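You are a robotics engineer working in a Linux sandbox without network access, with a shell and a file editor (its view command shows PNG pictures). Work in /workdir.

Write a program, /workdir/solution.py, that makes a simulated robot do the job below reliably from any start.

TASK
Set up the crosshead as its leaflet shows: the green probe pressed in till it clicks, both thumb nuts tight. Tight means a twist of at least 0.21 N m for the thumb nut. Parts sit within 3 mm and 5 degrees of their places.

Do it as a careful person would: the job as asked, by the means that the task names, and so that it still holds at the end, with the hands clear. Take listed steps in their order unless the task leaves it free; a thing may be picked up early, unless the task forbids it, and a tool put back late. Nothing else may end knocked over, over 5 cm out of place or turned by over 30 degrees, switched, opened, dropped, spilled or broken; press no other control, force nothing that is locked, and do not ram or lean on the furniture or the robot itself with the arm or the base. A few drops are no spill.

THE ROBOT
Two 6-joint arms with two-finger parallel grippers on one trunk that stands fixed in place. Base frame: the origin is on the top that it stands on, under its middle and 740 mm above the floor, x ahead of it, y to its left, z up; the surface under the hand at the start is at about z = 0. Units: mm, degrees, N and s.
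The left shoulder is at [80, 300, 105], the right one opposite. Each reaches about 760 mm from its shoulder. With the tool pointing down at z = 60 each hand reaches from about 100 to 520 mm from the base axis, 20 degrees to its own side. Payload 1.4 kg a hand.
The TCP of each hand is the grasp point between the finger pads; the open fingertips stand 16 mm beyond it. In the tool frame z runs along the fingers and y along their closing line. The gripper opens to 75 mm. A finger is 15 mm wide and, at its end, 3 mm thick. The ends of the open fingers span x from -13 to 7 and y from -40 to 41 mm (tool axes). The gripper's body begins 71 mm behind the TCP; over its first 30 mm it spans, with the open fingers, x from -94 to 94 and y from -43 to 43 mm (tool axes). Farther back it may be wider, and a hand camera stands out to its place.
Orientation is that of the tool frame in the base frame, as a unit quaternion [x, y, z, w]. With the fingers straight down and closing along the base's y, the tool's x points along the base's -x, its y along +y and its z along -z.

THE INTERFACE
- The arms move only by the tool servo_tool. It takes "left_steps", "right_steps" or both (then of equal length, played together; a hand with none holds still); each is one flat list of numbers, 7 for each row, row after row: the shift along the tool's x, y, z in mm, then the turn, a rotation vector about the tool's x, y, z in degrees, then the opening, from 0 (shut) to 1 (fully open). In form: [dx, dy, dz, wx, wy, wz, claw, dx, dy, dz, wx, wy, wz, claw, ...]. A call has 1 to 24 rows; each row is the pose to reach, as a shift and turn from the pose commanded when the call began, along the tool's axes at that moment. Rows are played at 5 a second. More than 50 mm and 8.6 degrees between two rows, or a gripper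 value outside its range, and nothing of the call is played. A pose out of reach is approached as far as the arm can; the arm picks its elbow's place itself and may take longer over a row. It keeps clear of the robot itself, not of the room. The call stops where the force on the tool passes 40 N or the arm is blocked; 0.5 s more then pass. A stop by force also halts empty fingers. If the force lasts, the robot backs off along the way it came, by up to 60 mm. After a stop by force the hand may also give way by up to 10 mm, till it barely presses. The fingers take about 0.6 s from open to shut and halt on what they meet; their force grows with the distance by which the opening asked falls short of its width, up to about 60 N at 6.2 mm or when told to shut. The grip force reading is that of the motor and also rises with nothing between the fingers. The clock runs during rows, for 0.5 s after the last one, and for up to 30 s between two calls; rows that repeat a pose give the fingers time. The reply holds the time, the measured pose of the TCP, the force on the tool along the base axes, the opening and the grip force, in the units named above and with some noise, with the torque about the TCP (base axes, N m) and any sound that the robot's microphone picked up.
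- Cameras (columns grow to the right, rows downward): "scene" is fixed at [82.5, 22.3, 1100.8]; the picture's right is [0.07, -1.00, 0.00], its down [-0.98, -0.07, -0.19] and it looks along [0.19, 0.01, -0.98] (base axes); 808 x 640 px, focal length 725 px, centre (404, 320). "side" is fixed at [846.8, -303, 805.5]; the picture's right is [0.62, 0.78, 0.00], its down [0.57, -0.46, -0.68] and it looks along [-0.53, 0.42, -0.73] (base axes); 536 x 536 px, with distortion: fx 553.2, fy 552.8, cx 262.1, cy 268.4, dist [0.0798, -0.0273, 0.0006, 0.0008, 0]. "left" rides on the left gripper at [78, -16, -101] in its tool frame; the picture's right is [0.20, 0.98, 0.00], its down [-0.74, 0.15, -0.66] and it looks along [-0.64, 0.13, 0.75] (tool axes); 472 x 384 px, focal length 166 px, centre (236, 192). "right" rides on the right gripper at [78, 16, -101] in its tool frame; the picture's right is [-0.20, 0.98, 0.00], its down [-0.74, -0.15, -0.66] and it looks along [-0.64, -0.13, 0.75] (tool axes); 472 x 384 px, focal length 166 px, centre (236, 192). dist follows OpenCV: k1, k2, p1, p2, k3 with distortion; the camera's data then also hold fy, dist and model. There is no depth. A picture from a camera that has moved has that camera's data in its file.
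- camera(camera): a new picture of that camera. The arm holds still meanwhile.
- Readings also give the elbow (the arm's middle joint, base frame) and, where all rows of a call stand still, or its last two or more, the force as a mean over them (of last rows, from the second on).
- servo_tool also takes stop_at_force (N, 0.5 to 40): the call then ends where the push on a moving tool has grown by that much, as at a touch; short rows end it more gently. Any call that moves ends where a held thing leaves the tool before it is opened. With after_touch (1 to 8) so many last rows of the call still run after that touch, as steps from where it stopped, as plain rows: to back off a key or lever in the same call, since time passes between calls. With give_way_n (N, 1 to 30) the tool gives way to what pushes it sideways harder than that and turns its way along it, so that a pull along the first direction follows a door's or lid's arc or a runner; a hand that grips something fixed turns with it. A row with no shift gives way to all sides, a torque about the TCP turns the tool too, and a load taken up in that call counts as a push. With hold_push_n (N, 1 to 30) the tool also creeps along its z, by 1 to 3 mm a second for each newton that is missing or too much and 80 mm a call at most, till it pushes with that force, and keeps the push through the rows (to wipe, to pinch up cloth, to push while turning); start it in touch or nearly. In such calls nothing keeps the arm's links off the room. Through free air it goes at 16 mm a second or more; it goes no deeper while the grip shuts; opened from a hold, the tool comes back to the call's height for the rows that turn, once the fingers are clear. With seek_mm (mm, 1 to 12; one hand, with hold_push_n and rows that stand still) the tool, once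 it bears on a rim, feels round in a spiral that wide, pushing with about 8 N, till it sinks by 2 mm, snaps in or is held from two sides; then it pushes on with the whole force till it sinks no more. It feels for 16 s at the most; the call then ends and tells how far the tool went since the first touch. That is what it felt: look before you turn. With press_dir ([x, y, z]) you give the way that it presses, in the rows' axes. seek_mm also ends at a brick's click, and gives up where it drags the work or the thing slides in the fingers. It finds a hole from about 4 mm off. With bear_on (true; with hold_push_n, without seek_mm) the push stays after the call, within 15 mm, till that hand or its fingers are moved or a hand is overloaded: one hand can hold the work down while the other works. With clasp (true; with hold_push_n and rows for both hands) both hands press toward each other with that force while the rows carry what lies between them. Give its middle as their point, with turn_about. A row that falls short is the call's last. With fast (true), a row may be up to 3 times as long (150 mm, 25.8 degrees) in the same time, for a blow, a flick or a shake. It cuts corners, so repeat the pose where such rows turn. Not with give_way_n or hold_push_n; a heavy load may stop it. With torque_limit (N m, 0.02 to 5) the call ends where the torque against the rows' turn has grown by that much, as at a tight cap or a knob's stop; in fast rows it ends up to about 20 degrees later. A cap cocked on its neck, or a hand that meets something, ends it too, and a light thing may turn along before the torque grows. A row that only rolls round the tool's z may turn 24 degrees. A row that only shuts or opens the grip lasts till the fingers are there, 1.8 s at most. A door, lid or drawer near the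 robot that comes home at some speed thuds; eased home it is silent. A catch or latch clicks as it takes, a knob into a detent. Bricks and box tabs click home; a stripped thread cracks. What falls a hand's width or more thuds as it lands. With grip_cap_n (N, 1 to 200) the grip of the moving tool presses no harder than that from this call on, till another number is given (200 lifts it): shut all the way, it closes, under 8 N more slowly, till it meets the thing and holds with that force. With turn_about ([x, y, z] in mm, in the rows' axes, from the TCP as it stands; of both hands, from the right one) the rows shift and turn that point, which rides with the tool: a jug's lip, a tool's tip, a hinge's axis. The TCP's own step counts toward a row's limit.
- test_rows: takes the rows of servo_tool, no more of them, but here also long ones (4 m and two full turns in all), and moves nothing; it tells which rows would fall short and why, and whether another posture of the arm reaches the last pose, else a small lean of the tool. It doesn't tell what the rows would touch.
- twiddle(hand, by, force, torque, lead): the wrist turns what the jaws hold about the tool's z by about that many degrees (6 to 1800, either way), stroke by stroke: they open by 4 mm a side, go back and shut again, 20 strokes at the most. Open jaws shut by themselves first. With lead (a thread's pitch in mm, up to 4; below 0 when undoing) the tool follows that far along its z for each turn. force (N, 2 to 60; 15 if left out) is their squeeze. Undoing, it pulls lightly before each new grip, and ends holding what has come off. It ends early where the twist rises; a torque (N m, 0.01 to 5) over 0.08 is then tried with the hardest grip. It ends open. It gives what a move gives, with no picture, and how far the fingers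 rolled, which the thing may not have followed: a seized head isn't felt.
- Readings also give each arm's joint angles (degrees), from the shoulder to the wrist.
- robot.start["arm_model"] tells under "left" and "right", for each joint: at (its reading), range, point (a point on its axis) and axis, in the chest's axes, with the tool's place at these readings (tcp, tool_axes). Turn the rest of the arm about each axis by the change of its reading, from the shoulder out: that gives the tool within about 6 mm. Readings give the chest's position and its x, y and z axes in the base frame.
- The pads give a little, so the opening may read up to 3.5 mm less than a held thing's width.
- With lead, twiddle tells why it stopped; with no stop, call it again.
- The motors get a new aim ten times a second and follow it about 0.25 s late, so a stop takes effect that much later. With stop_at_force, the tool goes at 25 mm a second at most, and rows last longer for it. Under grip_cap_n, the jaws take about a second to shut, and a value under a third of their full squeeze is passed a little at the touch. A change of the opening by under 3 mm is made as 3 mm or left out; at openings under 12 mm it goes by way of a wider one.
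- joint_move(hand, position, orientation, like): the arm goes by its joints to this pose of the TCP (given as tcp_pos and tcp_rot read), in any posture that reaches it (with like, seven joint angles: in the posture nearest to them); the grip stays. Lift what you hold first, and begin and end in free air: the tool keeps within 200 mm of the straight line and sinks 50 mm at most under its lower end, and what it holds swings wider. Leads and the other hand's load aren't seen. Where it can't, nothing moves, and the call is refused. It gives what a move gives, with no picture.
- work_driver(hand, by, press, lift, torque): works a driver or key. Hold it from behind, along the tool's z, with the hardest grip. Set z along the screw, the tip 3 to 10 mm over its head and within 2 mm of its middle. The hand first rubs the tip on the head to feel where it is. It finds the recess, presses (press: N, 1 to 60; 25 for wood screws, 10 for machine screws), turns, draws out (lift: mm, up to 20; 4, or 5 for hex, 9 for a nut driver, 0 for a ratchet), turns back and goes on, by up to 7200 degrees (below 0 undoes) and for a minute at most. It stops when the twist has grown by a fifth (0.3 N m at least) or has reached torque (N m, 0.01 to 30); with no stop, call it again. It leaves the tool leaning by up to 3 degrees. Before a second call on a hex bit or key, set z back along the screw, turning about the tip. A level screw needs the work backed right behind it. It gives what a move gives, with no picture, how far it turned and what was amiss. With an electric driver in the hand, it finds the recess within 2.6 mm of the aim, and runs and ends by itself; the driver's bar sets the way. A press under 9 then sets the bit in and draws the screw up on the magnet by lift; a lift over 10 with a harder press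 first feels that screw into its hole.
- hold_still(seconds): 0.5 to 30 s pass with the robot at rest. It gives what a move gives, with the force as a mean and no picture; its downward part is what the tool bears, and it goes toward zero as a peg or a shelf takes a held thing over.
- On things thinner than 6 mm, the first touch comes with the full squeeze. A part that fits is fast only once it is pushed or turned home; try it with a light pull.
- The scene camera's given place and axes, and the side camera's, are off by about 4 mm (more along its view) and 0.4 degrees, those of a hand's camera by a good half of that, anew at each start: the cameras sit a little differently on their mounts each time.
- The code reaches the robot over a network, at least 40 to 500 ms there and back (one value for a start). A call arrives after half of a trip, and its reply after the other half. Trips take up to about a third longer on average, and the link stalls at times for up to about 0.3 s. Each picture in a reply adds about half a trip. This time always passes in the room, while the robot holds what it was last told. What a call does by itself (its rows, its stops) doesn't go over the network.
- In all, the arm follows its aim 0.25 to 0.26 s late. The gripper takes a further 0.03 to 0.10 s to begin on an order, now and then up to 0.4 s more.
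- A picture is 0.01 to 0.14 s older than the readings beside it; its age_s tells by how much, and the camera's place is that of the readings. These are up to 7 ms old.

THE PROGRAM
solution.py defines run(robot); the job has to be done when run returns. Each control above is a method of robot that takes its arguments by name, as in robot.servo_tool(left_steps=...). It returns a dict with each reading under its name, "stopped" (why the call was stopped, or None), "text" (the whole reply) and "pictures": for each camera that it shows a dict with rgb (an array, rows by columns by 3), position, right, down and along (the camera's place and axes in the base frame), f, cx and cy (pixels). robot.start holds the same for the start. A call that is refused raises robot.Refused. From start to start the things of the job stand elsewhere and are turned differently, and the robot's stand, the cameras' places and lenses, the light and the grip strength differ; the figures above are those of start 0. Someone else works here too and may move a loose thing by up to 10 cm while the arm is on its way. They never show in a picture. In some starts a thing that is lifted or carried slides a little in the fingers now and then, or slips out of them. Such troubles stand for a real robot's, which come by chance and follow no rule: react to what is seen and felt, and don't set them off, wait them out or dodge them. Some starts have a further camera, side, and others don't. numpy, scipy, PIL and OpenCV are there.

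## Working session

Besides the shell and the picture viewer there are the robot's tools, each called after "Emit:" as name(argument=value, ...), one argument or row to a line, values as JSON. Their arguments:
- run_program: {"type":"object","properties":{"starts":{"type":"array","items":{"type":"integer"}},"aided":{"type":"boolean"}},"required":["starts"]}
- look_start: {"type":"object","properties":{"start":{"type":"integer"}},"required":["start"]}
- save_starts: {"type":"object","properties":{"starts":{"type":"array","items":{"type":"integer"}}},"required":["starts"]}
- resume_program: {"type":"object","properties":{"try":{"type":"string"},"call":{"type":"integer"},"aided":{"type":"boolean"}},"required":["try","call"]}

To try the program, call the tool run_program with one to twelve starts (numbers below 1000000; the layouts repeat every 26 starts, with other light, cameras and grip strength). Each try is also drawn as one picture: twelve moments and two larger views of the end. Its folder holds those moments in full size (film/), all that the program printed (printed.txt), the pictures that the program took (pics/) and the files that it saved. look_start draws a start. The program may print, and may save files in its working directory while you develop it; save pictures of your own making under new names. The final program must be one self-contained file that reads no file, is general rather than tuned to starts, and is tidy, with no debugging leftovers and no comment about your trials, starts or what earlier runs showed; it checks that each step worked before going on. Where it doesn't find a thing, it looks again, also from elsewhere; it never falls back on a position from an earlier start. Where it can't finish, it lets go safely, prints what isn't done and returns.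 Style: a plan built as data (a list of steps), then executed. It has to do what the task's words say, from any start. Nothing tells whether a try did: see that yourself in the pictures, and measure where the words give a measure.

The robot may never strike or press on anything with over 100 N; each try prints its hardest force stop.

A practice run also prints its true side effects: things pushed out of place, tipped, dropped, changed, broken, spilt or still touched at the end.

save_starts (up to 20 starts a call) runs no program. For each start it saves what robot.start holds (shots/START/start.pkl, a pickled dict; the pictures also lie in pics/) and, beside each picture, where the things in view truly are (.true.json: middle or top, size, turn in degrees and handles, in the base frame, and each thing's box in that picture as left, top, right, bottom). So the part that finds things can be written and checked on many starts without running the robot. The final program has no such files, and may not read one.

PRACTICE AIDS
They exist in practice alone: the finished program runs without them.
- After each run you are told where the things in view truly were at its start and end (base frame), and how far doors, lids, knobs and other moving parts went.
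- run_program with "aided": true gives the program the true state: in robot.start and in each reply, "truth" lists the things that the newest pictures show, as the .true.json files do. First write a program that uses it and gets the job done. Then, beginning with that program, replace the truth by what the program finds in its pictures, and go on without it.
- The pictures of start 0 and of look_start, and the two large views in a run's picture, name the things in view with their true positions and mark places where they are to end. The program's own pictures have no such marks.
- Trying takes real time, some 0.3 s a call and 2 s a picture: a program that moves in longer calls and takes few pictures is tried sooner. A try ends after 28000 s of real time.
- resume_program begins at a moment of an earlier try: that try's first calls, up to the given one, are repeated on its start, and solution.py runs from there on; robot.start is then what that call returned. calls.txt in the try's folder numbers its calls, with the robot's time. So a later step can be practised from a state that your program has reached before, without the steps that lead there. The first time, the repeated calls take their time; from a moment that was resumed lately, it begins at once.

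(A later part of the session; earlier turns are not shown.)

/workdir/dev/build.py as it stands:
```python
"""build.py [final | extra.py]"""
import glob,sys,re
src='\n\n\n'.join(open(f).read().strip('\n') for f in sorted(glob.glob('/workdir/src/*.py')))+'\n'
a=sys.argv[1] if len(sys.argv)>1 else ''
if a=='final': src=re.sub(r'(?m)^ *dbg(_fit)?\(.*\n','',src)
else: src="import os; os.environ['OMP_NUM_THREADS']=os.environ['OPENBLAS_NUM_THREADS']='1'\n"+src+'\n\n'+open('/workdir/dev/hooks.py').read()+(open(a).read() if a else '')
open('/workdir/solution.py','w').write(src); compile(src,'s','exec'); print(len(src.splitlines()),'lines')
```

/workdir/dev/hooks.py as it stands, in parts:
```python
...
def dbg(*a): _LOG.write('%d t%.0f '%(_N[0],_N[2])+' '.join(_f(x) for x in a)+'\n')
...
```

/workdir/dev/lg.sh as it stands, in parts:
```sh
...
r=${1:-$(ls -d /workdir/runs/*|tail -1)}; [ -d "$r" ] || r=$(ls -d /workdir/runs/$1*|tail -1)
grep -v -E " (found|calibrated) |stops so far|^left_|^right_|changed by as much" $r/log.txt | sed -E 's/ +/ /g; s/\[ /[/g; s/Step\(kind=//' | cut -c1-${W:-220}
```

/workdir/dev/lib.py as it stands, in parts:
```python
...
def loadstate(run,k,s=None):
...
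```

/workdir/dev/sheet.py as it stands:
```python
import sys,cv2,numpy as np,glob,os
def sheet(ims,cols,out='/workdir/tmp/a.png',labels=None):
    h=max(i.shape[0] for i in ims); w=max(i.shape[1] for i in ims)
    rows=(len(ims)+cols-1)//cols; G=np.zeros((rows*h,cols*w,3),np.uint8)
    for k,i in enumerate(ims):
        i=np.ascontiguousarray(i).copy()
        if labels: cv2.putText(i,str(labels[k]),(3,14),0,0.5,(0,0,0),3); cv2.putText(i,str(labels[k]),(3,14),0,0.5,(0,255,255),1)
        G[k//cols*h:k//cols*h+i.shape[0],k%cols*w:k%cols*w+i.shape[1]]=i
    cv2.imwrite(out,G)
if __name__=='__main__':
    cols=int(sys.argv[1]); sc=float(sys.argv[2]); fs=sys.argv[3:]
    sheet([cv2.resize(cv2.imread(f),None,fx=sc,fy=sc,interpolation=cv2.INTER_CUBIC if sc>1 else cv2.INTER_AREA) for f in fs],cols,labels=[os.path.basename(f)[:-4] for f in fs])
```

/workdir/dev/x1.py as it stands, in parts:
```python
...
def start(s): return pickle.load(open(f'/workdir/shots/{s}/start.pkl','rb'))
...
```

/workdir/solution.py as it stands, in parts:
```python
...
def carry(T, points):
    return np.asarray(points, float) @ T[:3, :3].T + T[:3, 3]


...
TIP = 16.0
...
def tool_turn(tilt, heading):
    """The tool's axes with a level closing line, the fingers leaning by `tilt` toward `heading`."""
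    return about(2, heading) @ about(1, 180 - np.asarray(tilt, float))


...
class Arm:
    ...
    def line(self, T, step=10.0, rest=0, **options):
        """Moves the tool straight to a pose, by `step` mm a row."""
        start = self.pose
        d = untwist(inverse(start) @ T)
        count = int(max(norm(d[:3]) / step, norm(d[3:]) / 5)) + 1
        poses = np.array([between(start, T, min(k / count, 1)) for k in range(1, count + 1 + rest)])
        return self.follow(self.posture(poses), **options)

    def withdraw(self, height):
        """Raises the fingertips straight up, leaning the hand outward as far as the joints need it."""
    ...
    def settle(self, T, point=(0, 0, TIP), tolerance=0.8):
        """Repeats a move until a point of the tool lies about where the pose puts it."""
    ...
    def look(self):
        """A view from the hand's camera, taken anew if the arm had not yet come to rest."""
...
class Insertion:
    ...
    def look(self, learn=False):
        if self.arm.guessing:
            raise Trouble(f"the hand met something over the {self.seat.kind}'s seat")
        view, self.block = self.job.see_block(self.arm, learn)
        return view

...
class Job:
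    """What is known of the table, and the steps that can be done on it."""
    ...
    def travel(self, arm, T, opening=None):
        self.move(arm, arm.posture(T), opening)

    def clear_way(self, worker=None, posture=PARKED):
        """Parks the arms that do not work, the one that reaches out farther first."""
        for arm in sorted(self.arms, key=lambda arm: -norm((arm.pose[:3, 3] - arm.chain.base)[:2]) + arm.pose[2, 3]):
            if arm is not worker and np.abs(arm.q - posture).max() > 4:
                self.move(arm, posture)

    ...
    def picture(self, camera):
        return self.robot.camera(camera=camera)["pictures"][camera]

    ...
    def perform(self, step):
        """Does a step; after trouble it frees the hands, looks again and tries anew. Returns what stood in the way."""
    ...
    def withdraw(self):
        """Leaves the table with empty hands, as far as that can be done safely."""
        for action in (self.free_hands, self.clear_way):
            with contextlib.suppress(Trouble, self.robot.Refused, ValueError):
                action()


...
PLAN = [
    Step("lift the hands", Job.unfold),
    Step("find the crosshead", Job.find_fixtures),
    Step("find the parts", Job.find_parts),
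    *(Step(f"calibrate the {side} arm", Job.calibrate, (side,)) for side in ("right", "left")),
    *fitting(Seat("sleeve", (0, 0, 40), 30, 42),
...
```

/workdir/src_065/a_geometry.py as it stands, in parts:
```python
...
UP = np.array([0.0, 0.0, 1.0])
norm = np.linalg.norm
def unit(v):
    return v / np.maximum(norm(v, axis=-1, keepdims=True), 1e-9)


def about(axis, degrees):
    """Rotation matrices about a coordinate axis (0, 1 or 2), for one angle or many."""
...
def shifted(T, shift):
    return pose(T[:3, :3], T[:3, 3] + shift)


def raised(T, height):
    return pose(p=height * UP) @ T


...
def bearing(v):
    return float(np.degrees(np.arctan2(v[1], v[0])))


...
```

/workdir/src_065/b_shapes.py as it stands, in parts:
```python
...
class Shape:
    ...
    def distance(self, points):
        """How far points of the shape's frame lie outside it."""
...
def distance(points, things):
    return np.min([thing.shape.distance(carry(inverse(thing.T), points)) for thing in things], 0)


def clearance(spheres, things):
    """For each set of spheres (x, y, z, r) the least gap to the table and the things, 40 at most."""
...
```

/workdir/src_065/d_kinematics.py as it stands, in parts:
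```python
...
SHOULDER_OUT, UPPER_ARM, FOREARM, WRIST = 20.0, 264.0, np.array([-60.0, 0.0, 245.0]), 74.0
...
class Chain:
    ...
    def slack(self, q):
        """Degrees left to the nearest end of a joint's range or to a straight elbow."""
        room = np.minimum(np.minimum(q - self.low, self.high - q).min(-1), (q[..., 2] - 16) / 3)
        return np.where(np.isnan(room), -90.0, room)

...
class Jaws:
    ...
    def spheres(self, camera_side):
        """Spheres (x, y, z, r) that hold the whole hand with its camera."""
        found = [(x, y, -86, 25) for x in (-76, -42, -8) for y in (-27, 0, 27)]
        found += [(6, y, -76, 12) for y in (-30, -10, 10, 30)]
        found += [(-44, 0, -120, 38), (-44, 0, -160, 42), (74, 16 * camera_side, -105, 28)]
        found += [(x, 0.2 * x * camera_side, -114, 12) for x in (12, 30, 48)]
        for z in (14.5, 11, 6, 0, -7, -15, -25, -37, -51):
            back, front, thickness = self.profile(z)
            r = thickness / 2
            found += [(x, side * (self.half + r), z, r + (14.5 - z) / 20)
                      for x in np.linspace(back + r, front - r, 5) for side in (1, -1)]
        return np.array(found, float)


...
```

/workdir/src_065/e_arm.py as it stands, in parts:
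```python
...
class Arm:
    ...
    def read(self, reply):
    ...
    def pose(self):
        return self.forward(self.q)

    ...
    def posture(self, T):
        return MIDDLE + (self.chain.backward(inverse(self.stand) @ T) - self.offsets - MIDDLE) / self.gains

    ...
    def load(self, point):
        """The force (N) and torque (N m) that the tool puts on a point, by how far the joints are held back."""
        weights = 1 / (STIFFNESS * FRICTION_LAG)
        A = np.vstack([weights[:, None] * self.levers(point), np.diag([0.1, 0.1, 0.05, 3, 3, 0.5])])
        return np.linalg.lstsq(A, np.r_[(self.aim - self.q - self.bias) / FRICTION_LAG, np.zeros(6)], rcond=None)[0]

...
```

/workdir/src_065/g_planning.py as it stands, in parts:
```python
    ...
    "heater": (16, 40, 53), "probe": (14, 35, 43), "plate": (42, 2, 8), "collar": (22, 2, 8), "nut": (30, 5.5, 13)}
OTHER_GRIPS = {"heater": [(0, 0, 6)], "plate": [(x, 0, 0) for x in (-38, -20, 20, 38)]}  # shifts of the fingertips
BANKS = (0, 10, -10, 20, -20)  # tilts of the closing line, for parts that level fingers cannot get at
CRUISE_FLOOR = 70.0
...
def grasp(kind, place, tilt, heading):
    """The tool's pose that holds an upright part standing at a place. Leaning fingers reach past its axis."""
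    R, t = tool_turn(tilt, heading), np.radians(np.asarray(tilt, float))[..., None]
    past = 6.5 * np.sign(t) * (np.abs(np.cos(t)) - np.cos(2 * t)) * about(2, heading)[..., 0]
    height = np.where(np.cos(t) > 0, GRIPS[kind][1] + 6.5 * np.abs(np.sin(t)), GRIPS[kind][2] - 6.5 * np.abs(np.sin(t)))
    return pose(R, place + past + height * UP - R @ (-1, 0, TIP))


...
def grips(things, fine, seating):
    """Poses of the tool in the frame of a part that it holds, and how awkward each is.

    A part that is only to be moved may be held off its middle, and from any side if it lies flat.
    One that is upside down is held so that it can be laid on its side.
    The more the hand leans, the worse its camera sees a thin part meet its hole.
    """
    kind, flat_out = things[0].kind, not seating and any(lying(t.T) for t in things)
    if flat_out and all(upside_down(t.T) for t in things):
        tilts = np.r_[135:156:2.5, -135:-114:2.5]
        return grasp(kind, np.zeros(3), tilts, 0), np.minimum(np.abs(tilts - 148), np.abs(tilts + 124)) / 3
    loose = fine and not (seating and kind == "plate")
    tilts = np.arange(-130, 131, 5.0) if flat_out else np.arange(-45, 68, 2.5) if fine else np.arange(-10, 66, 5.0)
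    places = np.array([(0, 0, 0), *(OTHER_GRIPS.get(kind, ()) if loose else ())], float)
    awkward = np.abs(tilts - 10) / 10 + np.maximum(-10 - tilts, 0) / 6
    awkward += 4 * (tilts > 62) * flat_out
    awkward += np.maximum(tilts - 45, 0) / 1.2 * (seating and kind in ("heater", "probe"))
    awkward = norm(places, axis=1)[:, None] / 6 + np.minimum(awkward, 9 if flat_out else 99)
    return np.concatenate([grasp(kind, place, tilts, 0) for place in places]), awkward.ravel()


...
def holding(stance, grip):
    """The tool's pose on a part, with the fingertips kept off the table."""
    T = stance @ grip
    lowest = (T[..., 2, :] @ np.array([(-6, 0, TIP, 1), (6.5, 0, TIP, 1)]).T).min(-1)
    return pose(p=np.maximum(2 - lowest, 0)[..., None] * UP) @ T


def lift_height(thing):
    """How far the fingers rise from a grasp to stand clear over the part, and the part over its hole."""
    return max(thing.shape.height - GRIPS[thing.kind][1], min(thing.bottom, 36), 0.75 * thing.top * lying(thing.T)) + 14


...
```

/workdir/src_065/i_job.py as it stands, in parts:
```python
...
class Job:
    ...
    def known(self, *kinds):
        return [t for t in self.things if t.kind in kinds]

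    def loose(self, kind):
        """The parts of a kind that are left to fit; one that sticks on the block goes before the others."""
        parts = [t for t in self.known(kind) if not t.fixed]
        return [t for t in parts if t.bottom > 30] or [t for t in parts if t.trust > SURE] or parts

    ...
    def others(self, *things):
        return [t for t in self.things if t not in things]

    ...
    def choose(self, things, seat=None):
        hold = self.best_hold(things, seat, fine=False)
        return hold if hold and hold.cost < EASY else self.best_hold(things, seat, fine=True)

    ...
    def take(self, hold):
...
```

```bash
cd /workdir && cat > dev/t95.py <<'E'
from lib import *
job=loadstate('060_start227',23)
for t in job.things: print(t.kind,t.place,t.fixed,round(bearing(t.T[:,0])))
nut=job.loose('nut')[0]
for arm in job.arms:
    print(arm.side,'base',arm.chain.base,'dist',norm((nut.place-arm.chain.base)[:2]),'range',arm.chain.low,arm.chain.high)
    b=bearing(nut.place-arm.chain.base)
    for tilt in (45,50,55,60,65,70,75,80):
        row=[]
        for dh in (-40,-30,-20,-10,0,10,20,30,40):
            T=holding(pose(about(2,b+dh),nut.place),grasp('nut',np.zeros(3),tilt,0))
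            q=arm.posture(T)
            if np.isnan(q).any(): row.append('      --      '); continue
            sp=arm.spheres(q,46)
            row.append('%4.1f/%3.0f/%3.0f '%(arm.chain.slack(q),clearance(sp[sp[:,3]>11],[]),min(distance(sp[:,:3],job.known('leaflet'))-sp[:,3])) +' ')
        print(tilt,*row)
E
cd dev && python t95.py; python - <<'E'
import glob,json,numpy as np
for s in range(104):
    for f in glob.glob('/workdir/shots/%d/pics/000_scene.true.json'%s):
        d=json.load(open(f))
        import pickle
        st=pickle.load(open('/workdir/shots/%d/start.pkl'%s,'rb'))
        B=[np.array(st['arm_model'][k]['point'][0][:2]) for k in ('left','right')]
        for t in d['things']:
            c=np.array(t.get('centre',[0,0,0]))[:2]
            r=min(np.linalg.norm(c-b) for b in B)
            if r>640 and t['name'] in('thumb nut','clamp plate','thrust collar','cartridge heater','nosed die','melt ring','die carrier','flow sleeve','brass guider'): print(s,s%26,t['name'],c,[round(np.linalg.norm(c-b)) for b in B],B[0],B[1])
E
```

```text
post [0. 0. 0.] True 0
base [ 60. 300.   0.] True 0
base [  60. -300.    0.] True 0
block [331.22 217.85   0.  ] True 0
rack [477.38  -4.82   0.  ] True 4
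leaflet [561.47 282.81   0.  ] True -3
heater [371.3  257.77  32.5 ] True 90
heater [291.3  257.92  32.5 ] True 90
heater [371.15 177.77  32.5 ] True 90
heater [291.15 177.92  32.5 ] True 90
carrier [331.22 217.85  90.  ] True 90
sleeve [331.22 217.85  40.  ] True 90
probe [289.22 217.93  46.  ] True 90
guider [331.22 217.85  68.5 ] True 90
die [331.22 217.85 104.  ] True 90
nut [331.3  259.85 140.  ] True 90
nut [689.08  13.37   0.  ] False 0
collar [331.3  259.85 131.  ] True 90
plate [331.22 217.85 121.  ] True 90
collar [331.14 175.85 131.  ] True 90
ring [331.22 217.85  80.  ] True 90
left base [ 60. 300. 105.] dist 691.3057578726749 range [-148.    -88.      2.    -88.      4.48 -118.  ] [173. 118. 175.  88. 178. 118.]
45       --             --             --             --             --             --             --             --             --      
50       --             --             --        5.1/  3/-24    6.1/  3/-13    4.8/  3/ -7         --             --             --      
55       --        3.5/ -9/-53    9.0/ -9/-40   11.1/ -9/-29   11.7/ -9/-15   11.0/ -9/ -8    8.7/ -9/ -0    2.3/ -9/  6         --      
60       --        9.7/-21/-60   13.1/-21/-44   14.7/-21/-27   15.2/-21/-16   14.6/-21/ -9   12.8/-21/ -1    9.2/-21/  7         --      
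65  7.9/-33/-61   13.2/-33/-50   15.9/-33/-41   17.4/-33/-29   17.9/-33/-18   17.3/-33/-11   15.7/-33/ -1   12.8/-33/  9    7.1/-33/ 13  
70 11.3/-45/-61   15.6/-45/-47   18.1/-45/-40   19.5/-45/-31   19.9/-45/-20   19.4/-45/-13   17.9/-45/ -2   15.3/-45/ 10   10.8/-45/ 13  
75 13.7/-57/-58   17.4/-57/-49   19.8/-57/-42   21.1/-57/-32   21.5/-57/-24   21.0/-57/-14   19.6/-57/ -2   17.1/-57/  8   13.2/-57/ 13  
80 15.2/-69/-61   18.7/-69/-51   21.0/-69/-44   22.2/-69/-34   22.6/-69/-26   22.2/-69/-15   20.8/-69/ -2   18.5/-69/  7   14.8/-69/ 14  
right base [  60. -300.  105.] dist 702.8124756633006 range [-148.  -88.    2.  -88.    2. -118.] [173.   118.   175.    85.51 178.   118.  ]
45       --             --             --             --             --             --             --             --             --      
50       --             --             --             --        2.6/  3/ 10    0.3/  3/ 14         --             --             --      
55       --             --        6.1/ -9/  7    9.2/ -9/ 11   10.3/ -9/ 14    9.8/ -9/ 17    7.6/ -9/ 19         --             --      
60       --        6.5/-21/ -0   11.2/-21/  8   13.3/-21/ 14   14.1/-21/ 16   13.8/-21/ 19   12.2/-21/ 23    8.7/-21/ 29         --      
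65  1.9/-33/-13   10.9/-33/ -0   14.4/-33/ 10   16.2/-33/ 13   16.9/-33/ 17   16.6/-33/ 22   15.2/-33/ 28   12.5/-33/ 35    7.0/-33/ 43  
70  8.2/-45/-12   13.7/-45/ -0   16.7/-45/ 10   18.4/-45/ 13   19.1/-45/ 19   18.8/-45/ 26   17.5/-45/ 34   15.0/-45/ 42   10.8/-45/ 45  
75 11.2/-57/-13   15.8/-57/ -0   18.5/-57/  8   20.1/-57/ 14   20.7/-57/ 21   20.4/-57/ 30   19.2/-57/ 39   16.9/-57/ 42   13.2/-57/ 45  
80 13.1/-69/-14   17.2/-69/ -0   19.8/-69/  8   21.3/-69/ 15   21.9/-69/ 24   21.6/-69/ 35   20.4/-69/ 40   18.2/-69/ 42   14.8/-69/ 46  
6 6 thumb nut [ 759. -179.] [847, 709] [ 60. 300.] [  60. -300.]
6 6 thumb nut [ 719. -416.] [973, 669] [ 60. 300.] [  60. -300.]
13 13 clamp plate [667.  35.] [662, 693] [ 60. 300.] [  60. -300.]
13 13 cartridge heater [784. 238.] [727, 902] [ 60. 300.] [  60. -300.]
14 14 cartridge heater [ 765. -161.] [842, 719] [ 60. 300.] [  60. -300.]
19 19 thumb nut [682.  22.] [681, 700] [ 60. 300.] [  60. -300.]
32 6 thumb nut [ 759. -179.] [847, 709] [ 60. 300.] [  60. -300.]
32 6 thumb nut [ 719. -416.] [973, 669] [ 60. 300.] [  60. -300.]
39 13 clamp plate [667.  35.] [662, 693] [ 60. 300.] [  60. -300.]
39 13 cartridge heater [784. 238.] [727, 902] [ 60. 300.] [  60. -300.]
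40 14 cartridge heater [ 765. -161.] [842, 719] [ 60. 300.] [  60. -300.]
45 19 thumb nut [682.  22.] [681, 700] [ 60. 300.] [  60. -300.]
58 6 thumb nut [ 759. -179.] [847, 709] [ 60. 300.] [  60. -300.]
58 6 thumb nut [ 719. -416.] [973, 669] [ 60. 300.] [  60. -300.]
65 13 clamp plate [667.  35.] [662, 693] [ 60. 300.] [  60. -300.]
65 13 cartridge heater [784. 238.] [727, 902] [ 60. 300.] [  60. -300.]
66 14 cartridge heater [ 765. -161.] [842, 719] [ 60. 300.] [  60. -300.]
71 19 thumb nut [682.  22.] [681, 700] [ 60. 300.] [  60. -300.]
84 6 thumb nut [ 759. -179.] [847, 709] [ 60. 300.] [  60. -300.]
84 6 thumb nut [ 719. -416.] [973, 669] [ 60. 300.] [  60. -300.]
91 13 clamp plate [667.  35.] [662, 693] [ 60. 300.] [  60. -300.]
91 13 cartridge heater [784. 238.] [727, 902] [ 60. 300.] [  60. -300.]
92 14 cartridge heater [ 765. -161.] [842, 719] [ 60. 300.] [  60. -300.]
97 19 thumb nut [682.  22.] [681, 700] [ 60. 300.] [  60. -300.]
```

```bash
cd /workdir
cat > dev/e14.py <<'E'
def devrun(robot):
    job=Job(robot)
    for k in range(5): job.perform(PLAN[k])
    for arm,place,head in ((job.arms[1],(520,-300),0),):
        job.clear_way(arm)
        for tilt in (55,60):
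            R=tool_turn(tilt,head)
            def at(h): return pose(R,np.r_[place,h]-R@(-1,0,TIP))
            def cam(T): return carry(T,(74,16*arm.chain.sign,-105))[2]
            h0=36-cam(at(0))
            job.travel(arm,at(h0+25),46); arm.line(at(h0),4); arm.settle(at(h0))
            for h in np.arange(h0,4,-1.5):
                stop=arm.line(at(h),2,rest=1,free=False)
                dbg('low',tilt,'tip',h,'cam asked',cam(at(h)),'cam is',cam(arm.pose),'tip is',carry(arm.pose,(-1,0,TIP))[2],arm.load(carry(arm.pose,(74,0,-105)))[:3],arm.force,stop)
                if stop or cam(arm.pose)-cam(at(h))>4.5: break
            job.picture('scene'); arm.look()
            if 'side' in robot.start['pictures']: job.picture('side')
            arm.withdraw(40)
    job.clear_way()
E
python dev/build.py dev/e14.py
```

```text
2369 lines
```

Emit:
run_program(
  starts=[253,227],
)

```text
start 253: the program ran to its end; ended at 141 s after 82 calls; force stops 0; side effects: none; picture: runs/067_start253/film.png
truly, at the start (base frame, mm): flow sleeve middle [277.0, 608.0, 20.0], turned 95.0 degrees; brass guider middle [441.0, 282.0, 22.0], turned -78.0 degrees; melt ring middle [414.0, 410.0, 8.0], turned 46.0 degrees; die carrier middle [184.0, 351.0, 11.0], turned -156.0 degrees; nosed die middle [431.0, 495.0, 13.0], turned -80.0 degrees; clamp plate middle [318.0, 23.0, 5.0], turned 21.0 degrees; thrust collar middle [327.0, -120.0, 5.0], turned 97.0 degrees; thrust collar middle [480.0, 209.0, 5.0], turned 140.0 degrees; cartridge heater middle [499.0, -130.0, 29.0], turned -94.0 degrees; cartridge heater middle [408.0, 67.0, 29.0], turned -56.0 degrees; cartridge heater middle [226.0, 19.0, 29.0], turned 116.0 degrees; cartridge heater middle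 [439.0, 194.0, 29.0], turned 98.0 degrees; thumb nut middle [682.0, 22.0, 7.0], turned -31.0 degrees; thumb nut middle [565.0, -14.0, 7.0], turned -114.0 degrees; heat probe middle [470.0, 95.0, 45.0], turned -90.0 degrees; crosshead leaflet middle [653.0, 283.0, 133.0], turned -93.0 degrees
truly, at the end (base frame, mm): flow sleeve middle [277.0, 608.0, 20.0], turned 95.0 degrees; brass guider middle [441.0, 282.0, 22.0], turned -78.0 degrees; melt ring middle [414.0, 410.0, 8.0], turned 46.0 degrees; die carrier middle [184.0, 351.0, 11.0], turned -156.0 degrees; nosed die middle [431.0, 495.0, 13.0], turned -80.0 degrees; clamp plate middle [318.0, 23.0, 5.0], turned 21.0 degrees; thrust collar middle [327.0, -120.0, 5.0], turned 97.0 degrees; thrust collar middle [480.0, 209.0, 5.0], turned 140.0 degrees; cartridge heater middle [499.0, -130.0, 29.0], turned -94.0 degrees; cartridge heater middle [408.0, 67.0, 29.0], turned -56.0 degrees; cartridge heater middle [226.0, 19.0, 29.0], turned 116.0 degrees; cartridge heater middle [439.0, 194.0, 29.0], turned 98.0 degrees; thumb nut middle [682.0, 22.0, 7.0], turned -31.0 degrees; thumb nut middle [565.0, -14.0, 7.0], turned -114.0 degrees; heat probe middle [470.0, 95.0, 45.0], turned -90.0 degrees

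start 227: the program ran to its end; ended at 137 s after 73 calls; force stops 0; side effects: none; picture: runs/067_start227/film.png
truly, at the start (base frame, mm): flow sleeve middle [277.0, 608.0, 20.0], turned 95.0 degrees; brass guider middle [441.0, 282.0, 22.0], turned -78.0 degrees; melt ring middle [414.0, 410.0, 8.0], turned 46.0 degrees; die carrier middle [184.0, 351.0, 11.0], turned -156.0 degrees; nosed die middle [431.0, 495.0, 13.0], turned -80.0 degrees; clamp plate middle [318.0, 23.0, 5.0], turned 21.0 degrees; thrust collar middle [327.0, -120.0, 5.0], turned 97.0 degrees; thrust collar middle [480.0, 209.0, 5.0], turned 140.0 degrees; cartridge heater middle [499.0, -130.0, 29.0], turned -94.0 degrees; cartridge heater middle [408.0, 67.0, 29.0], turned -56.0 degrees; cartridge heater middle [226.0, 19.0, 29.0], turned 116.0 degrees; cartridge heater middle [439.0, 194.0, 29.0], turned 98.0 degrees; thumb nut middle [682.0, 22.0, 7.0], turned -31.0 degrees; thumb nut middle [565.0, -14.0, 7.0], turned -114.0 degrees; heat probe middle [470.0, 95.0, 45.0], turned -90.0 degrees; crosshead leaflet middle [653.0, 283.0, 133.0], turned -93.0 degrees
truly, at the end (base frame, mm): flow sleeve middle [277.0, 608.0, 20.0], turned 95.0 degrees; brass guider middle [441.0, 282.0, 22.0], turned -78.0 degrees; melt ring middle [414.0, 410.0, 8.0], turned 46.0 degrees; die carrier middle [184.0, 351.0, 11.0], turned -156.0 degrees; nosed die middle [431.0, 495.0, 13.0], turned -80.0 degrees; clamp plate middle [318.0, 23.0, 5.0], turned 21.0 degrees; thrust collar middle [327.0, -120.0, 5.0], turned 97.0 degrees; thrust collar middle [480.0, 209.0, 5.0], turned 140.0 degrees; cartridge heater middle [499.0, -130.0, 29.0], turned -94.0 degrees; cartridge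 heater middle [408.0, 67.0, 29.0], turned -56.0 degrees; cartridge heater middle [226.0, 19.0, 29.0], turned 116.0 degrees; cartridge heater middle [439.0, 194.0, 29.0], turned 98.0 degrees; thumb nut middle [682.0, 22.0, 7.0], turned -31.0 degrees; thumb nut middle [565.0, -14.0, 7.0], turned -114.0 degrees; heat probe middle [470.0, 95.0, 45.0], turned -90.0 degrees
```

```bash
cd /workdir; for s in 253 227; do grep -E " low |KEY|STOP|TROUBLE|Trace" runs/067_start$s/log.txt | sed -E 's/ +/ /g' | cut -c1-170; echo; done; ls runs/067_start253/pics runs/067_start227/pics | grep png
```

```text
39 t93 low 55 tip 28.03 cam asked 36.00 cam is 35.75 tip is 27.70 [ 0.01 0.52 -0.38] [ 0.3 0.8 -0.3] None
40 t94 low 55 tip 26.53 cam asked 34.50 cam is 35.35 tip is 28.10 [ 0.08 0.76 -1.56] [-0.1 -0.4 0.8] None
41 t96 low 55 tip 25.03 cam asked 33.00 cam is 32.96 tip is 25.28 [ 0.29 1.01 -1.12] [-0.1 -0.7 0.2] None
42 t97 low 55 tip 23.53 cam asked 31.50 cam is 30.77 tip is 23.08 [-0.67 0.64 -0.39] [ 0.1 -0.9 0.2] None
43 t98 low 55 tip 22.03 cam asked 30.00 cam is 28.84 tip is 21.28 [-1.17 -0.42 0.04] [0.1 0.8 1. ] None
44 t98 low 55 tip 20.53 cam asked 28.50 cam is 28.16 tip is 20.57 [-0.09 -0.85 -0.7 ] [-0.8 0.6 0.5] None
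45 t100 low 55 tip 19.03 cam asked 27.00 cam is 26.54 tip is 19.46 [-0.26 -0.83 -0.29] [-0.3 0.2 0.6] None
46 t101 low 55 tip 17.53 cam asked 25.50 cam is 24.85 tip is 17.15 [-0.5 -0.87 -0.37] [ 0.1 0.7 -1.1] None
47 t102 low 55 tip 16.03 cam asked 24.00 cam is 23.68 tip is 15.53 [-0.83 -0.87 -0.95] [-1.1 0.7 0.5] None
48 t103 low 55 tip 14.53 cam asked 22.50 cam is 22.66 tip is 14.14 [-1.02 -1.04 -1.66] [-0.1 0.9 -0.1] None
49 t104 low 55 tip 13.03 cam asked 21.00 cam is 20.29 tip is 11.11 [-2.27 -1.17 -1.05] [-1.2 1.1 2. ] None
50 t105 low 55 tip 11.53 cam asked 19.50 cam is 19.63 tip is 11.72 [-1.26 -1.23 -0.96] [-4.2 0.8 4.6] None
51 t106 low 55 tip 10.03 cam asked 18.00 cam is 19.48 tip is 11.52 [-0.38 -0.58 -2.7 ] [-1.8 0.8 4.2] None
52 t107 low 55 tip 8.53 cam asked 16.50 cam is 19.47 tip is 11.61 [ 0.22 -0.77 -4.18] [-1.3 0.1 5.8] None
53 t108 low 55 tip 7.03 cam asked 15.00 cam is 19.41 tip is 11.51 [ 0.74 -0.6 -5.69] [-0.5 0.5 8.4] None
54 t110 low 55 tip 5.53 cam asked 13.50 cam is 19.22 tip is 11.42 [ 1.3 -0.47 -6.99] [-1.8 0.6 9.6] None
62 t116 low 60 tip 40.45 cam asked 36.00 cam is 35.61 tip is 39.81 [-0.52 -0.54 -0.72] [ 0.1 -0.6 -0.1] None
63 t117 low 60 tip 38.95 cam asked 34.50 cam is 34.67 tip is 39.40 [ 0.32 -0.21 -1.4 ] [0.3 0.7 0.4] None
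64 t118 low 60 tip 37.45 cam asked 33.00 cam is 32.82 tip is 37.31 [-0.71 -0.03 -1.05] [-0.2 0.3 0.2] None
65 t119 low 60 tip 35.95 cam asked 31.50 cam is 31.60 tip is 36.09 [ 0.96 -0.09 -1.6 ] [ 0.1 -0.1 1. ] None
66 t120 low 60 tip 34.45 cam asked 30.00 cam is 30.68 tip is 35.20 [ 0.63 -0.11 -2.14] [0.2 0.5 0. ] None
67 t122 low 60 tip 32.95 cam asked 28.50 cam is 28.91 tip is 33.39 [ 0.84 -0.2 -1.94] [-0.9 -0.1 0.9] None
68 t122 low 60 tip 31.45 cam asked 27.00 cam is 27.03 tip is 31.59 [ 1.13 -0.2 -1.54] [-0.4 -0.2 -0.4] None
69 t124 low 60 tip 29.95 cam asked 25.50 cam is 26.07 tip is 30.68 [ 1.17 -0.09 -2.02] [ 1.2 -0.1 -0.3] None
70 t125 low 60 tip 28.45 cam asked 24.00 cam is 24.39 tip is 28.88 [ 1.5 -0.11 -2.04] [0.7 0.3 0.1] None
71 t126 low 60 tip 26.95 cam asked 22.50 cam is 23.43 tip is 27.86 [ 1.32 -0.14 -2.53] [0.5 0.3 0.5] None
72 t127 low 60 tip 25.45 cam asked 21.00 cam is 21.28 tip is 25.75 [ 1.1 -0.38 -1.9 ] [-0.6 -0.4 1.5] None
73 t128 low 60 tip 23.95 cam asked 19.50 cam is 21.23 tip is 25.65 [ 1.86 -0.14 -3.62] [-0.4 0. 3.4] None
74 t129 low 60 tip 22.45 cam asked 18.00 cam is 21.01 tip is 25.45 [ 2.42 -0.13 -5.07] [-3.6 -0.8 5.6] None
75 t131 low 60 tip 20.95 cam asked 16.50 cam is 20.94 tip is 25.36 [ 2.99 -0.28 -6.73] [-2.5 -0.5 6.5] None
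76 t132 low 60 tip 19.45 cam asked 15.00 cam is 20.83 tip is 25.26 [ 3.62 -0.32 -8.34] [-2.6 -0.7 7.7] None

37 t94 low 55 tip 28.03 cam asked 36.00 cam is 35.57 tip is 27.56 [ 0.61 -0.63 -0.49] [-0.7 -0.6 0.6] None
38 t95 low 55 tip 26.53 cam asked 34.50 cam is 34.25 tip is 26.36 [ 0.72 -0.7 -0.84] [ 0.1 -0.9 1.5] None
39 t96 low 55 tip 25.03 cam asked 33.00 cam is 32.78 tip is 24.95 [-0.37 -0.73 -0.8 ] [-0.8 0.1 1.1] None
40 t97 low 55 tip 23.53 cam asked 31.50 cam is 30.97 tip is 23.13 [ 0.2 -0.43 -0.7 ] [-0.3 0.2 0.7] None
41 t98 low 55 tip 22.03 cam asked 30.00 cam is 29.11 tip is 21.11 [-0.54 -0.45 -0.33] [-1.2 0.8 -0.2] None
42 t99 low 55 tip 20.53 cam asked 28.50 cam is 27.99 tip is 20.01 [ 0.44 -0.79 -0.86] [-1.8 0.1 1.1] None
43 t100 low 55 tip 19.03 cam asked 27.00 cam is 26.41 tip is 18.60 [ 0.11 -0.7 -0.6 ] [ 0.1 -0.5 0.1] None
44 t101 low 55 tip 17.53 cam asked 25.50 cam is 24.56 tip is 16.59 [-0.8 -0.84 -0.23] [-0.2 0. 0.8] None
45 t102 low 55 tip 16.03 cam asked 24.00 cam is 23.02 tip is 14.57 [-0.33 0.1 -0.51] [-2.6 1. 2.4] None
46 t103 low 55 tip 14.53 cam asked 22.50 cam is 22.99 tip is 14.76 [ 0.37 0.08 -2.1 ] [-1.3 -0.3 4. ] None
47 t104 low 55 tip 13.03 cam asked 21.00 cam is 22.87 tip is 14.56 [ 0.86 0.25 -3.66] [-2.1 -0.1 5.8] None
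48 t106 low 55 tip 11.53 cam asked 19.50 cam is 22.72 tip is 14.46 [ 1.37 0.31 -5.13] [-2. 0.7 6.4] None
49 t107 low 55 tip 10.03 cam asked 18.00 cam is 22.56 tip is 14.25 [ 1.75 0.44 -6.64] [-2.1 0.9 7.9] None
56 t114 low 60 tip 40.45 cam asked 36.00 cam is 36.87 tip is 41.12 [-0.11 0.2 -2.58] [ 0.7 0.6 -0.4] None
57 t115 low 60 tip 38.95 cam asked 34.50 cam is 34.89 tip is 39.50 [ 0.35 0.42 -1.64] [-0.7 -0.4 0.6] None
58 t116 low 60 tip 37.45 cam asked 33.00 cam is 32.74 tip is 37.09 [ 0.4 0.3 -1.16] [-0.2 0.1 0.2] None
59 t118 low 60 tip 35.95 cam asked 31.50 cam is 31.63 tip is 36.18 [ 0.18 0.35 -1.4 ] [ 0.1 -0.1 0.7] None
60 t118 low 60 tip 34.45 cam asked 30.00 cam is 30.62 tip is 35.18 [-0.06 0.3 -1.89] [ 0. -0.7 0.9] None
61 t120 low 60 tip 32.95 cam asked 28.50 cam is 28.69 tip is 33.08 [-0.53 0.29 -1.46] [-0.2 0.3 0. ] None
62 t121 low 60 tip 31.45 cam asked 27.00 cam is 27.68 tip is 32.05 [-0.4 0.29 -2.05] [-0.1 0.4 -0.2] None
63 t122 low 60 tip 29.95 cam asked 25.50 cam is 26.44 tip is 30.85 [ 0.8 0.37 -2.57] [-0.6 -0.2 0. ] None
64 t123 low 60 tip 28.45 cam asked 24.00 cam is 25.19 tip is 29.73 [ 0.16 0.29 -2.62] [ 0.2 0.2 -0.1] None
65 t124 low 60 tip 26.95 cam asked 22.50 cam is 24.63 tip is 29.44 [ 1.18 0.34 -3.72] [-1.9 -0.2 4.2] None
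66 t126 low 60 tip 25.45 cam asked 21.00 cam is 24.50 tip is 29.24 [ 1.73 0.35 -5.44] [-2.6 0.5 5.7] None
67 t127 low 60 tip 23.95 cam asked 19.50 cam is 24.50 tip is 29.24 [ 2.54 0.27 -7.35] [-0.9 0.2 6.4] None

000_left.png
000_right.png
000_scene.png
000_side.png
005_scene.png
006_scene.png
012_right.png
014_right.png
017_right.png
019_right.png
022_right.png
024_right.png
030_left.png
032_left.png
035_left.png
037_left.png
040_left.png
042_left.png
065_scene.png
066_right.png
067_side.png
086_scene.png
087_right.png
088_side.png
000_left.png
000_right.png
000_scene.png
000_side.png
004_scene.png
005_scene.png
011_right.png
014_right.png
016_right.png
019_right.png
021_right.png
023_right.png
029_left.png
031_left.png
034_left.png
036_left.png
039_left.png
041_left.png
069_scene.png
070_right.png
071_side.png
094_scene.png
095_right.png
096_side.png
```

```bash
cd /workdir && python - <<'E'
import cv2,glob,json,os,numpy as np
T=[]
for r,lo,hi in (('runs/066_start253',893,975),('runs/065_start248',0,0)):
    fs=sorted(glob.glob(r+'/pics/*.png'),key=lambda f:int(os.path.basename(f).split('_')[0]))
    for f in fs:
        n=int(os.path.basename(f).split('_')[0])
        if lo<=n<=hi and 'scene' not in f and n:
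            im=cv2.imread(f); P=json.load(open(f[:-3]+'json')); print(os.path.basename(f),P['position'],P['along'])
            im=cv2.resize(im,(354,288),interpolation=cv2.INTER_AREA); cv2.putText(im,os.path.basename(f)[:-4],(4,280),0,.6,(0,255,255),2); T.append(im)
while len(T)%4: T.append(0*T[0])
cv2.imwrite('tmp/a.png',np.vstack([np.hstack(T[i:i+4]) for i in range(0,len(T),4)]))
E
sed -n '845,880p' runs/066_start253/calls.txt | tr '\n' ';'
```

```text
896_right.png [472.3, -54.2, 174.9] [0.971, 0.2276, 0.0728]
898_right.png [503.0, -154.2, 127.0] [0.5958, 0.7994, 0.0775]
900_right.png [494.4, -13.8, 138.3] [0.9963, 0.077, 0.039]
912_right.png [466.7, -54.4, 173.6] [0.8334, 0.5457, 0.0887]
914_right.png [412.3, 29.2, 132.9] [0.993, -0.1126, 0.0338]
919_left.png [462.0, 93.3, 149.8] [0.9342, -0.3416, -0.1025]
938_right.png [472.8, -55.2, 179.4] [0.9697, 0.2306, 0.0798]
940_right.png [498.3, -156.6, 126.8] [0.5978, 0.7975, 0.0808]
942_right.png [598.6, -136.9, 137.8] [0.1887, 0.9806, 0.0528]
944_right.png [651.1, -87.2, 56.0] [0.1945, 0.9797, 0.0476]
960_right.png [461.9, -50.9, 173.4] [0.971, 0.2294, 0.0682]
962_right.png [509.7, -121.4, 173.9] [0.5951, 0.7996, 0.0792]
845 1699.4 s joint_move;846 1704.8 s servo_tool;847 1707.2 s servo_tool;848 1712.3 s servo_tool;849 1712.3 s camera;850 1719.9 s servo_tool;851 1725.3 s servo_tool;852 1726.5 s servo_tool;853 1726.6 s camera;854 1729.6 s servo_tool;855 1729.7 s camera;856 1750.6 s servo_tool;857 1752.0 s servo_tool;858 1757.5 s servo_tool;859 1758.9 s servo_tool;860 1758.9 s camera;861 1761.2 s servo_tool;862 1764.6 s servo_tool;863 1765.4 s servo_tool;864 1766.2 s servo_tool;865 1767.0 s servo_tool;866 1767.7 s servo_tool;867 1769.9 s servo_tool;868 1772.5 s servo_tool;869 1775.7 s servo_tool;870 1776.9 s servo_tool;871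 1778.0 s servo_tool;872 1783.5 s servo_tool;873 1785.2 s servo_tool;874 1790.2 s servo_tool;875 1790.3 s camera;876 1798.0 s servo_tool;877 1803.4 s servo_tool;878 1804.6 s servo_tool;879 1804.7 s camera;880 1807.5 s servo_tool;
```

View /workdir/tmp/a.png

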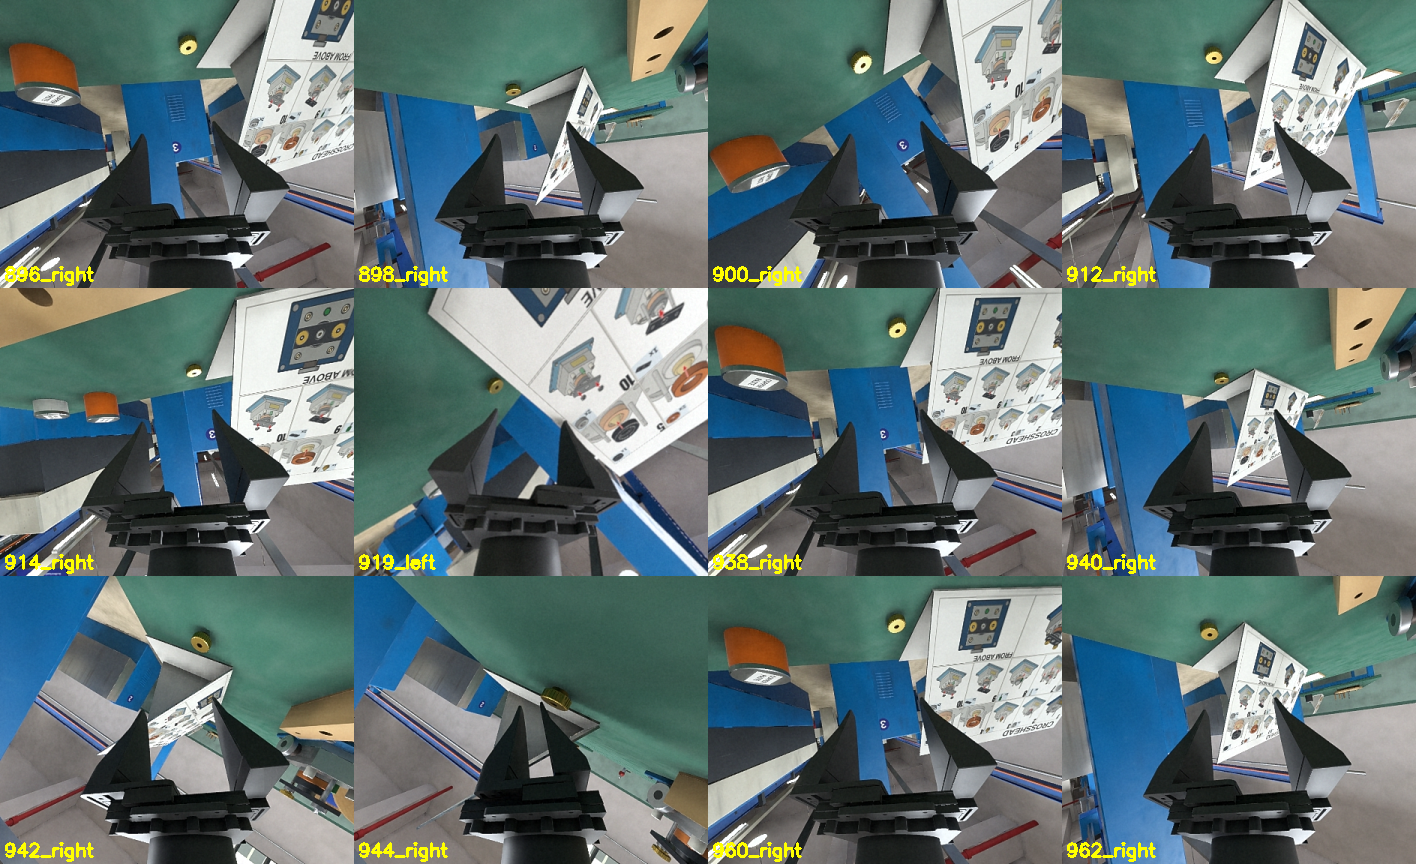

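View /workdir/runs/065_start248/film.png

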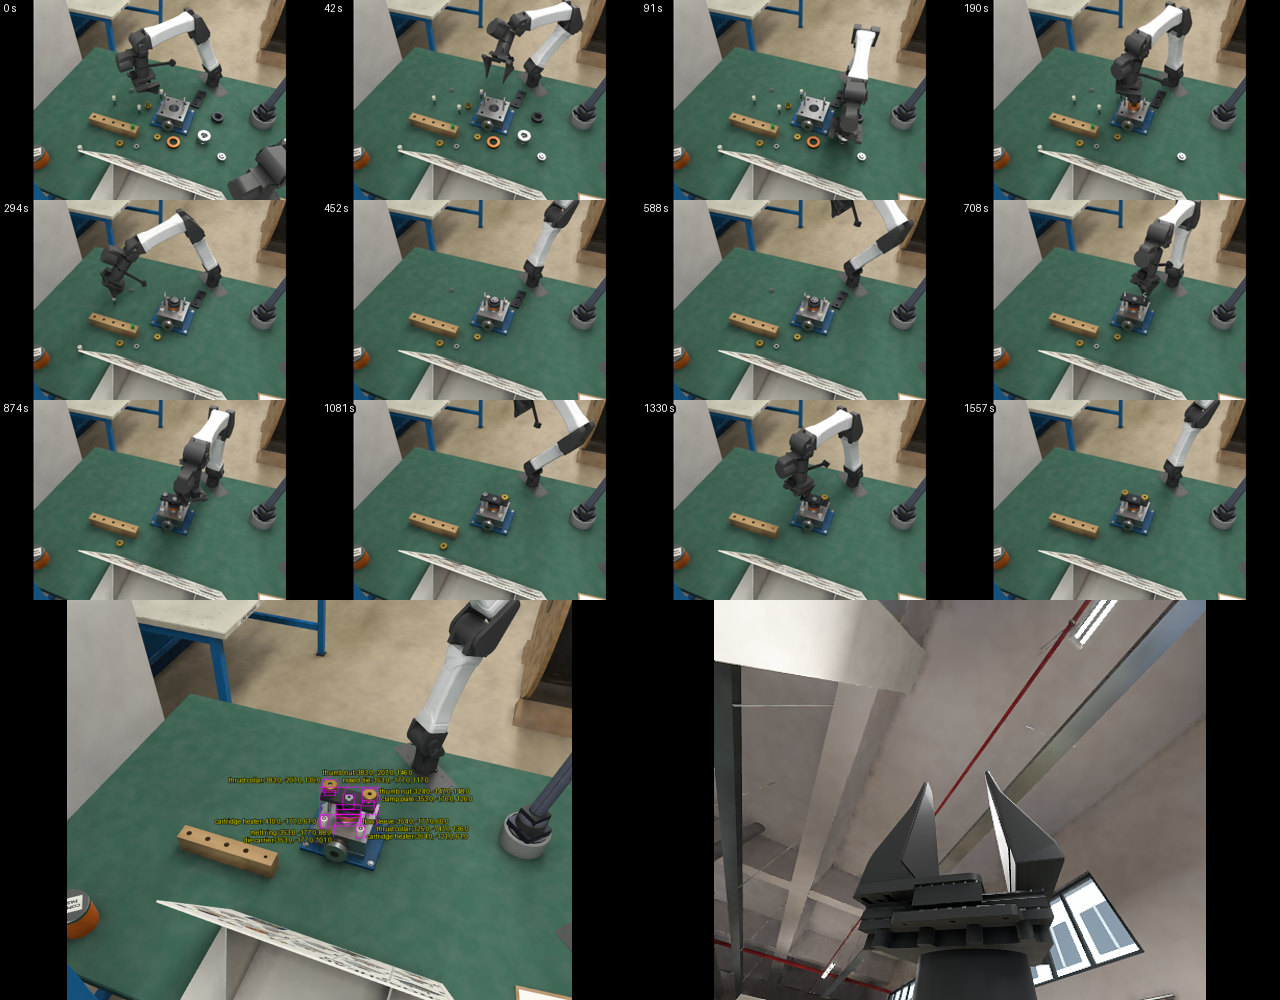

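```bash
cd /workdir && python - <<'E'
import re
def sub(f,a,b):
    s=open(f).read(); assert s.count(a)==1,(f,a,s.count(a)); open(f,'w').write(s.replace(a,b))
sub('src/d_kinematics.py','(74, 16 * camera_side, -105, 28)','(70, 16 * camera_side, -108, 28)')
g='src/g_planning.py'
sub(g,'''OTHER_GRIPS = {"heater": [(0, 0, 6)], "plate": [(x, 0, 0) for x in (-38, -20, 20, 38)]}  # shifts of the fingertips
''','''OTHER_GRIPS = {  # shifts of the fingertips, and how awkward each is
    "heater": [(0, 0, 6, 1)], "nut": [(-1, 0, 2, 4), (-3.5, 0, 2.5, 9)],
    "plate": [(x, 0, 0, abs(x) / 6) for x in (-38, -20, 20, 38)]}
''')
sub(g,'loose = fine and not (seating and kind == "plate")','loose = fine and not (seating and kind in ("plate", "nut"))')
sub(g,'places = np.array([(0, 0, 0), *(OTHER_GRIPS.get(kind, ()) if loose else ())], float)','places = np.array([(0, 0, 0, 0), *(OTHER_GRIPS.get(kind, ()) if loose else ())], float)')
sub(g,'awkward = norm(places, axis=1)[:, None] / 6 + np.minimum','awkward = places[:, 3:] + np.minimum')
sub(g,'grasp(kind, place, tilts, 0) for place in places])','grasp(kind, place, tilts, 0) for place in places[:, :3]])')
E
cat > dev/t96.py <<'E'
from lib import *
job=loadstate('060_start227',23)
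nut=job.loose('nut')[0]; arm=job.arms[1]; arm.failures=[]; job.arms[0].failures=[]
u=unit((nut.place-arm.chain.base)*(1,1,0))
for r in range(690,726,3):
    nut.T=pose(p=arm.chain.base*(1,1,0)+r*u); t=time.time()
    h=job.choose([nut])
    print(r,h and (h.arm.side,round(h.cost,1),round(np.degrees(np.arctan2(h.grip[0,2],-h.grip[2,2])),1),carry(h.grip,TIP*UP),round(h.take[2,1],2),'cam',carry(holding(h.take,h.grip),(74,16*h.arm.chain.sign,-105))[2].round(1),h.arm.posture(holding(h.take,h.grip))),round(time.time()-t,1))
E
cd dev && python t96.py
```

```text
690 ('right', np.float64(10.5), np.float64(50.0), array([4.66, 0.  , 9.71]), np.float64(0.0), 'cam', np.float64(30.8), array([26.93, 63.95, 41.61, 19.46, 86.65, -2.34])) 0.0
693 ('right', np.float64(13.2), np.float64(50.0), array([4.66, 0.  , 9.71]), np.float64(0.17), 'cam', np.float64(33.3), array([27.21, 63.73, 42.68, 18.  , 92.06, 14.95])) 1.9
696 ('right', np.float64(13.7), np.float64(50.0), array([4.66, 0.  , 9.71]), np.float64(0.17), 'cam', np.float64(33.3), array([27.2 , 65.16, 39.86, 19.38, 92.06, 14.95])) 1.8
699 ('right', np.float64(18.5), np.float64(52.5), array([ 4.03,  0.  , 11.86]), np.float64(0.0), 'cam', np.float64(26.8), array([27.88, 64.08, 42.53, 15.97, 91.34,  1.34])) 1.8
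702 ('right', np.float64(19.0), np.float64(52.5), array([ 4.03,  0.  , 11.86]), np.float64(0.0), 'cam', np.float64(26.8), array([26.88, 65.43, 39.92, 17.17, 86.57, -2.29])) 1.7
705 ('right', np.float64(19.8), np.float64(52.5), array([5.03, 0.  , 9.86]), np.float64(0.17), 'cam', np.float64(27.4), array([26.4 , 66.07, 39.76, 16.01, 88.1 , 11.32])) 1.7
708 ('right', np.float64(26.3), np.float64(52.5), array([ 1.53,  0.  , 12.36]), np.float64(0.17), 'cam', np.float64(29.9), array([26.39, 65.75, 39.82, 16.27, 88.1 , 11.32])) 1.6
711 None 1.6
714 None 1.5
717 None 1.5
720 None 1.4
723 None 1.3
```

```bash
cd /workdir && cat > dev/t97.py <<'E'
from lib import *
job=loadstate('060_start227',23)
nut=job.loose('nut')[0]; arm=job.arms[1]; arm.failures=[]; job.arms[0].failures=[]
u=unit((nut.place-arm.chain.base)*(1,1,0))
nut.T=pose(p=arm.chain.base*(1,1,0)+708*u)
h=job.choose([nut]); T0=holding(h.take,h.grip); print('rise',lift_height(nut),FOREARM,UPPER_ARM,WRIST)
for d in (0,3,6,9,12):
    T=shifted(T0,d*u); q=arm.posture(np.array([raised(T,x) for x in (0,12,17,22.5)]))
    sp=arm.spheres(q,46); print(d,q[:,2],arm.chain.slack(q),clearance(sp,job.others(nut)),clearance(sp[0][sp[0,:,3]>11],job.others(nut)))
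E
cd dev && python t97.py
```

```text
rise 22.5 [-60.   0. 245.] 264.0 74.0
0 [39.82 37.24 35.98 34.42] [7.94 7.08 6.66 6.14] [ 3.46 15.46 20.46 21.8 ] 6.807653538301082
3 [36.64 33.65 32.14 30.22] [6.88 5.88 5.38 4.74] [ 3.46 15.46 20.46 21.76] 6.807653538300983
6 [32.91 29.19 27.16 24.31] [5.64 4.4  3.72 2.77] [ 3.46 15.46 20.46 21.88] 6.807653538300876
9 [28.18 22.49 17.05   nan] [  4.06   2.16   0.35 -90.  ] [ 3.46 15.46 20.46   nan] 6.807653538300883
12 [20.31   nan   nan   nan] [  1.44 -90.   -90.   -90.  ] [3.46  nan  nan  nan] 6.807653538300848
```

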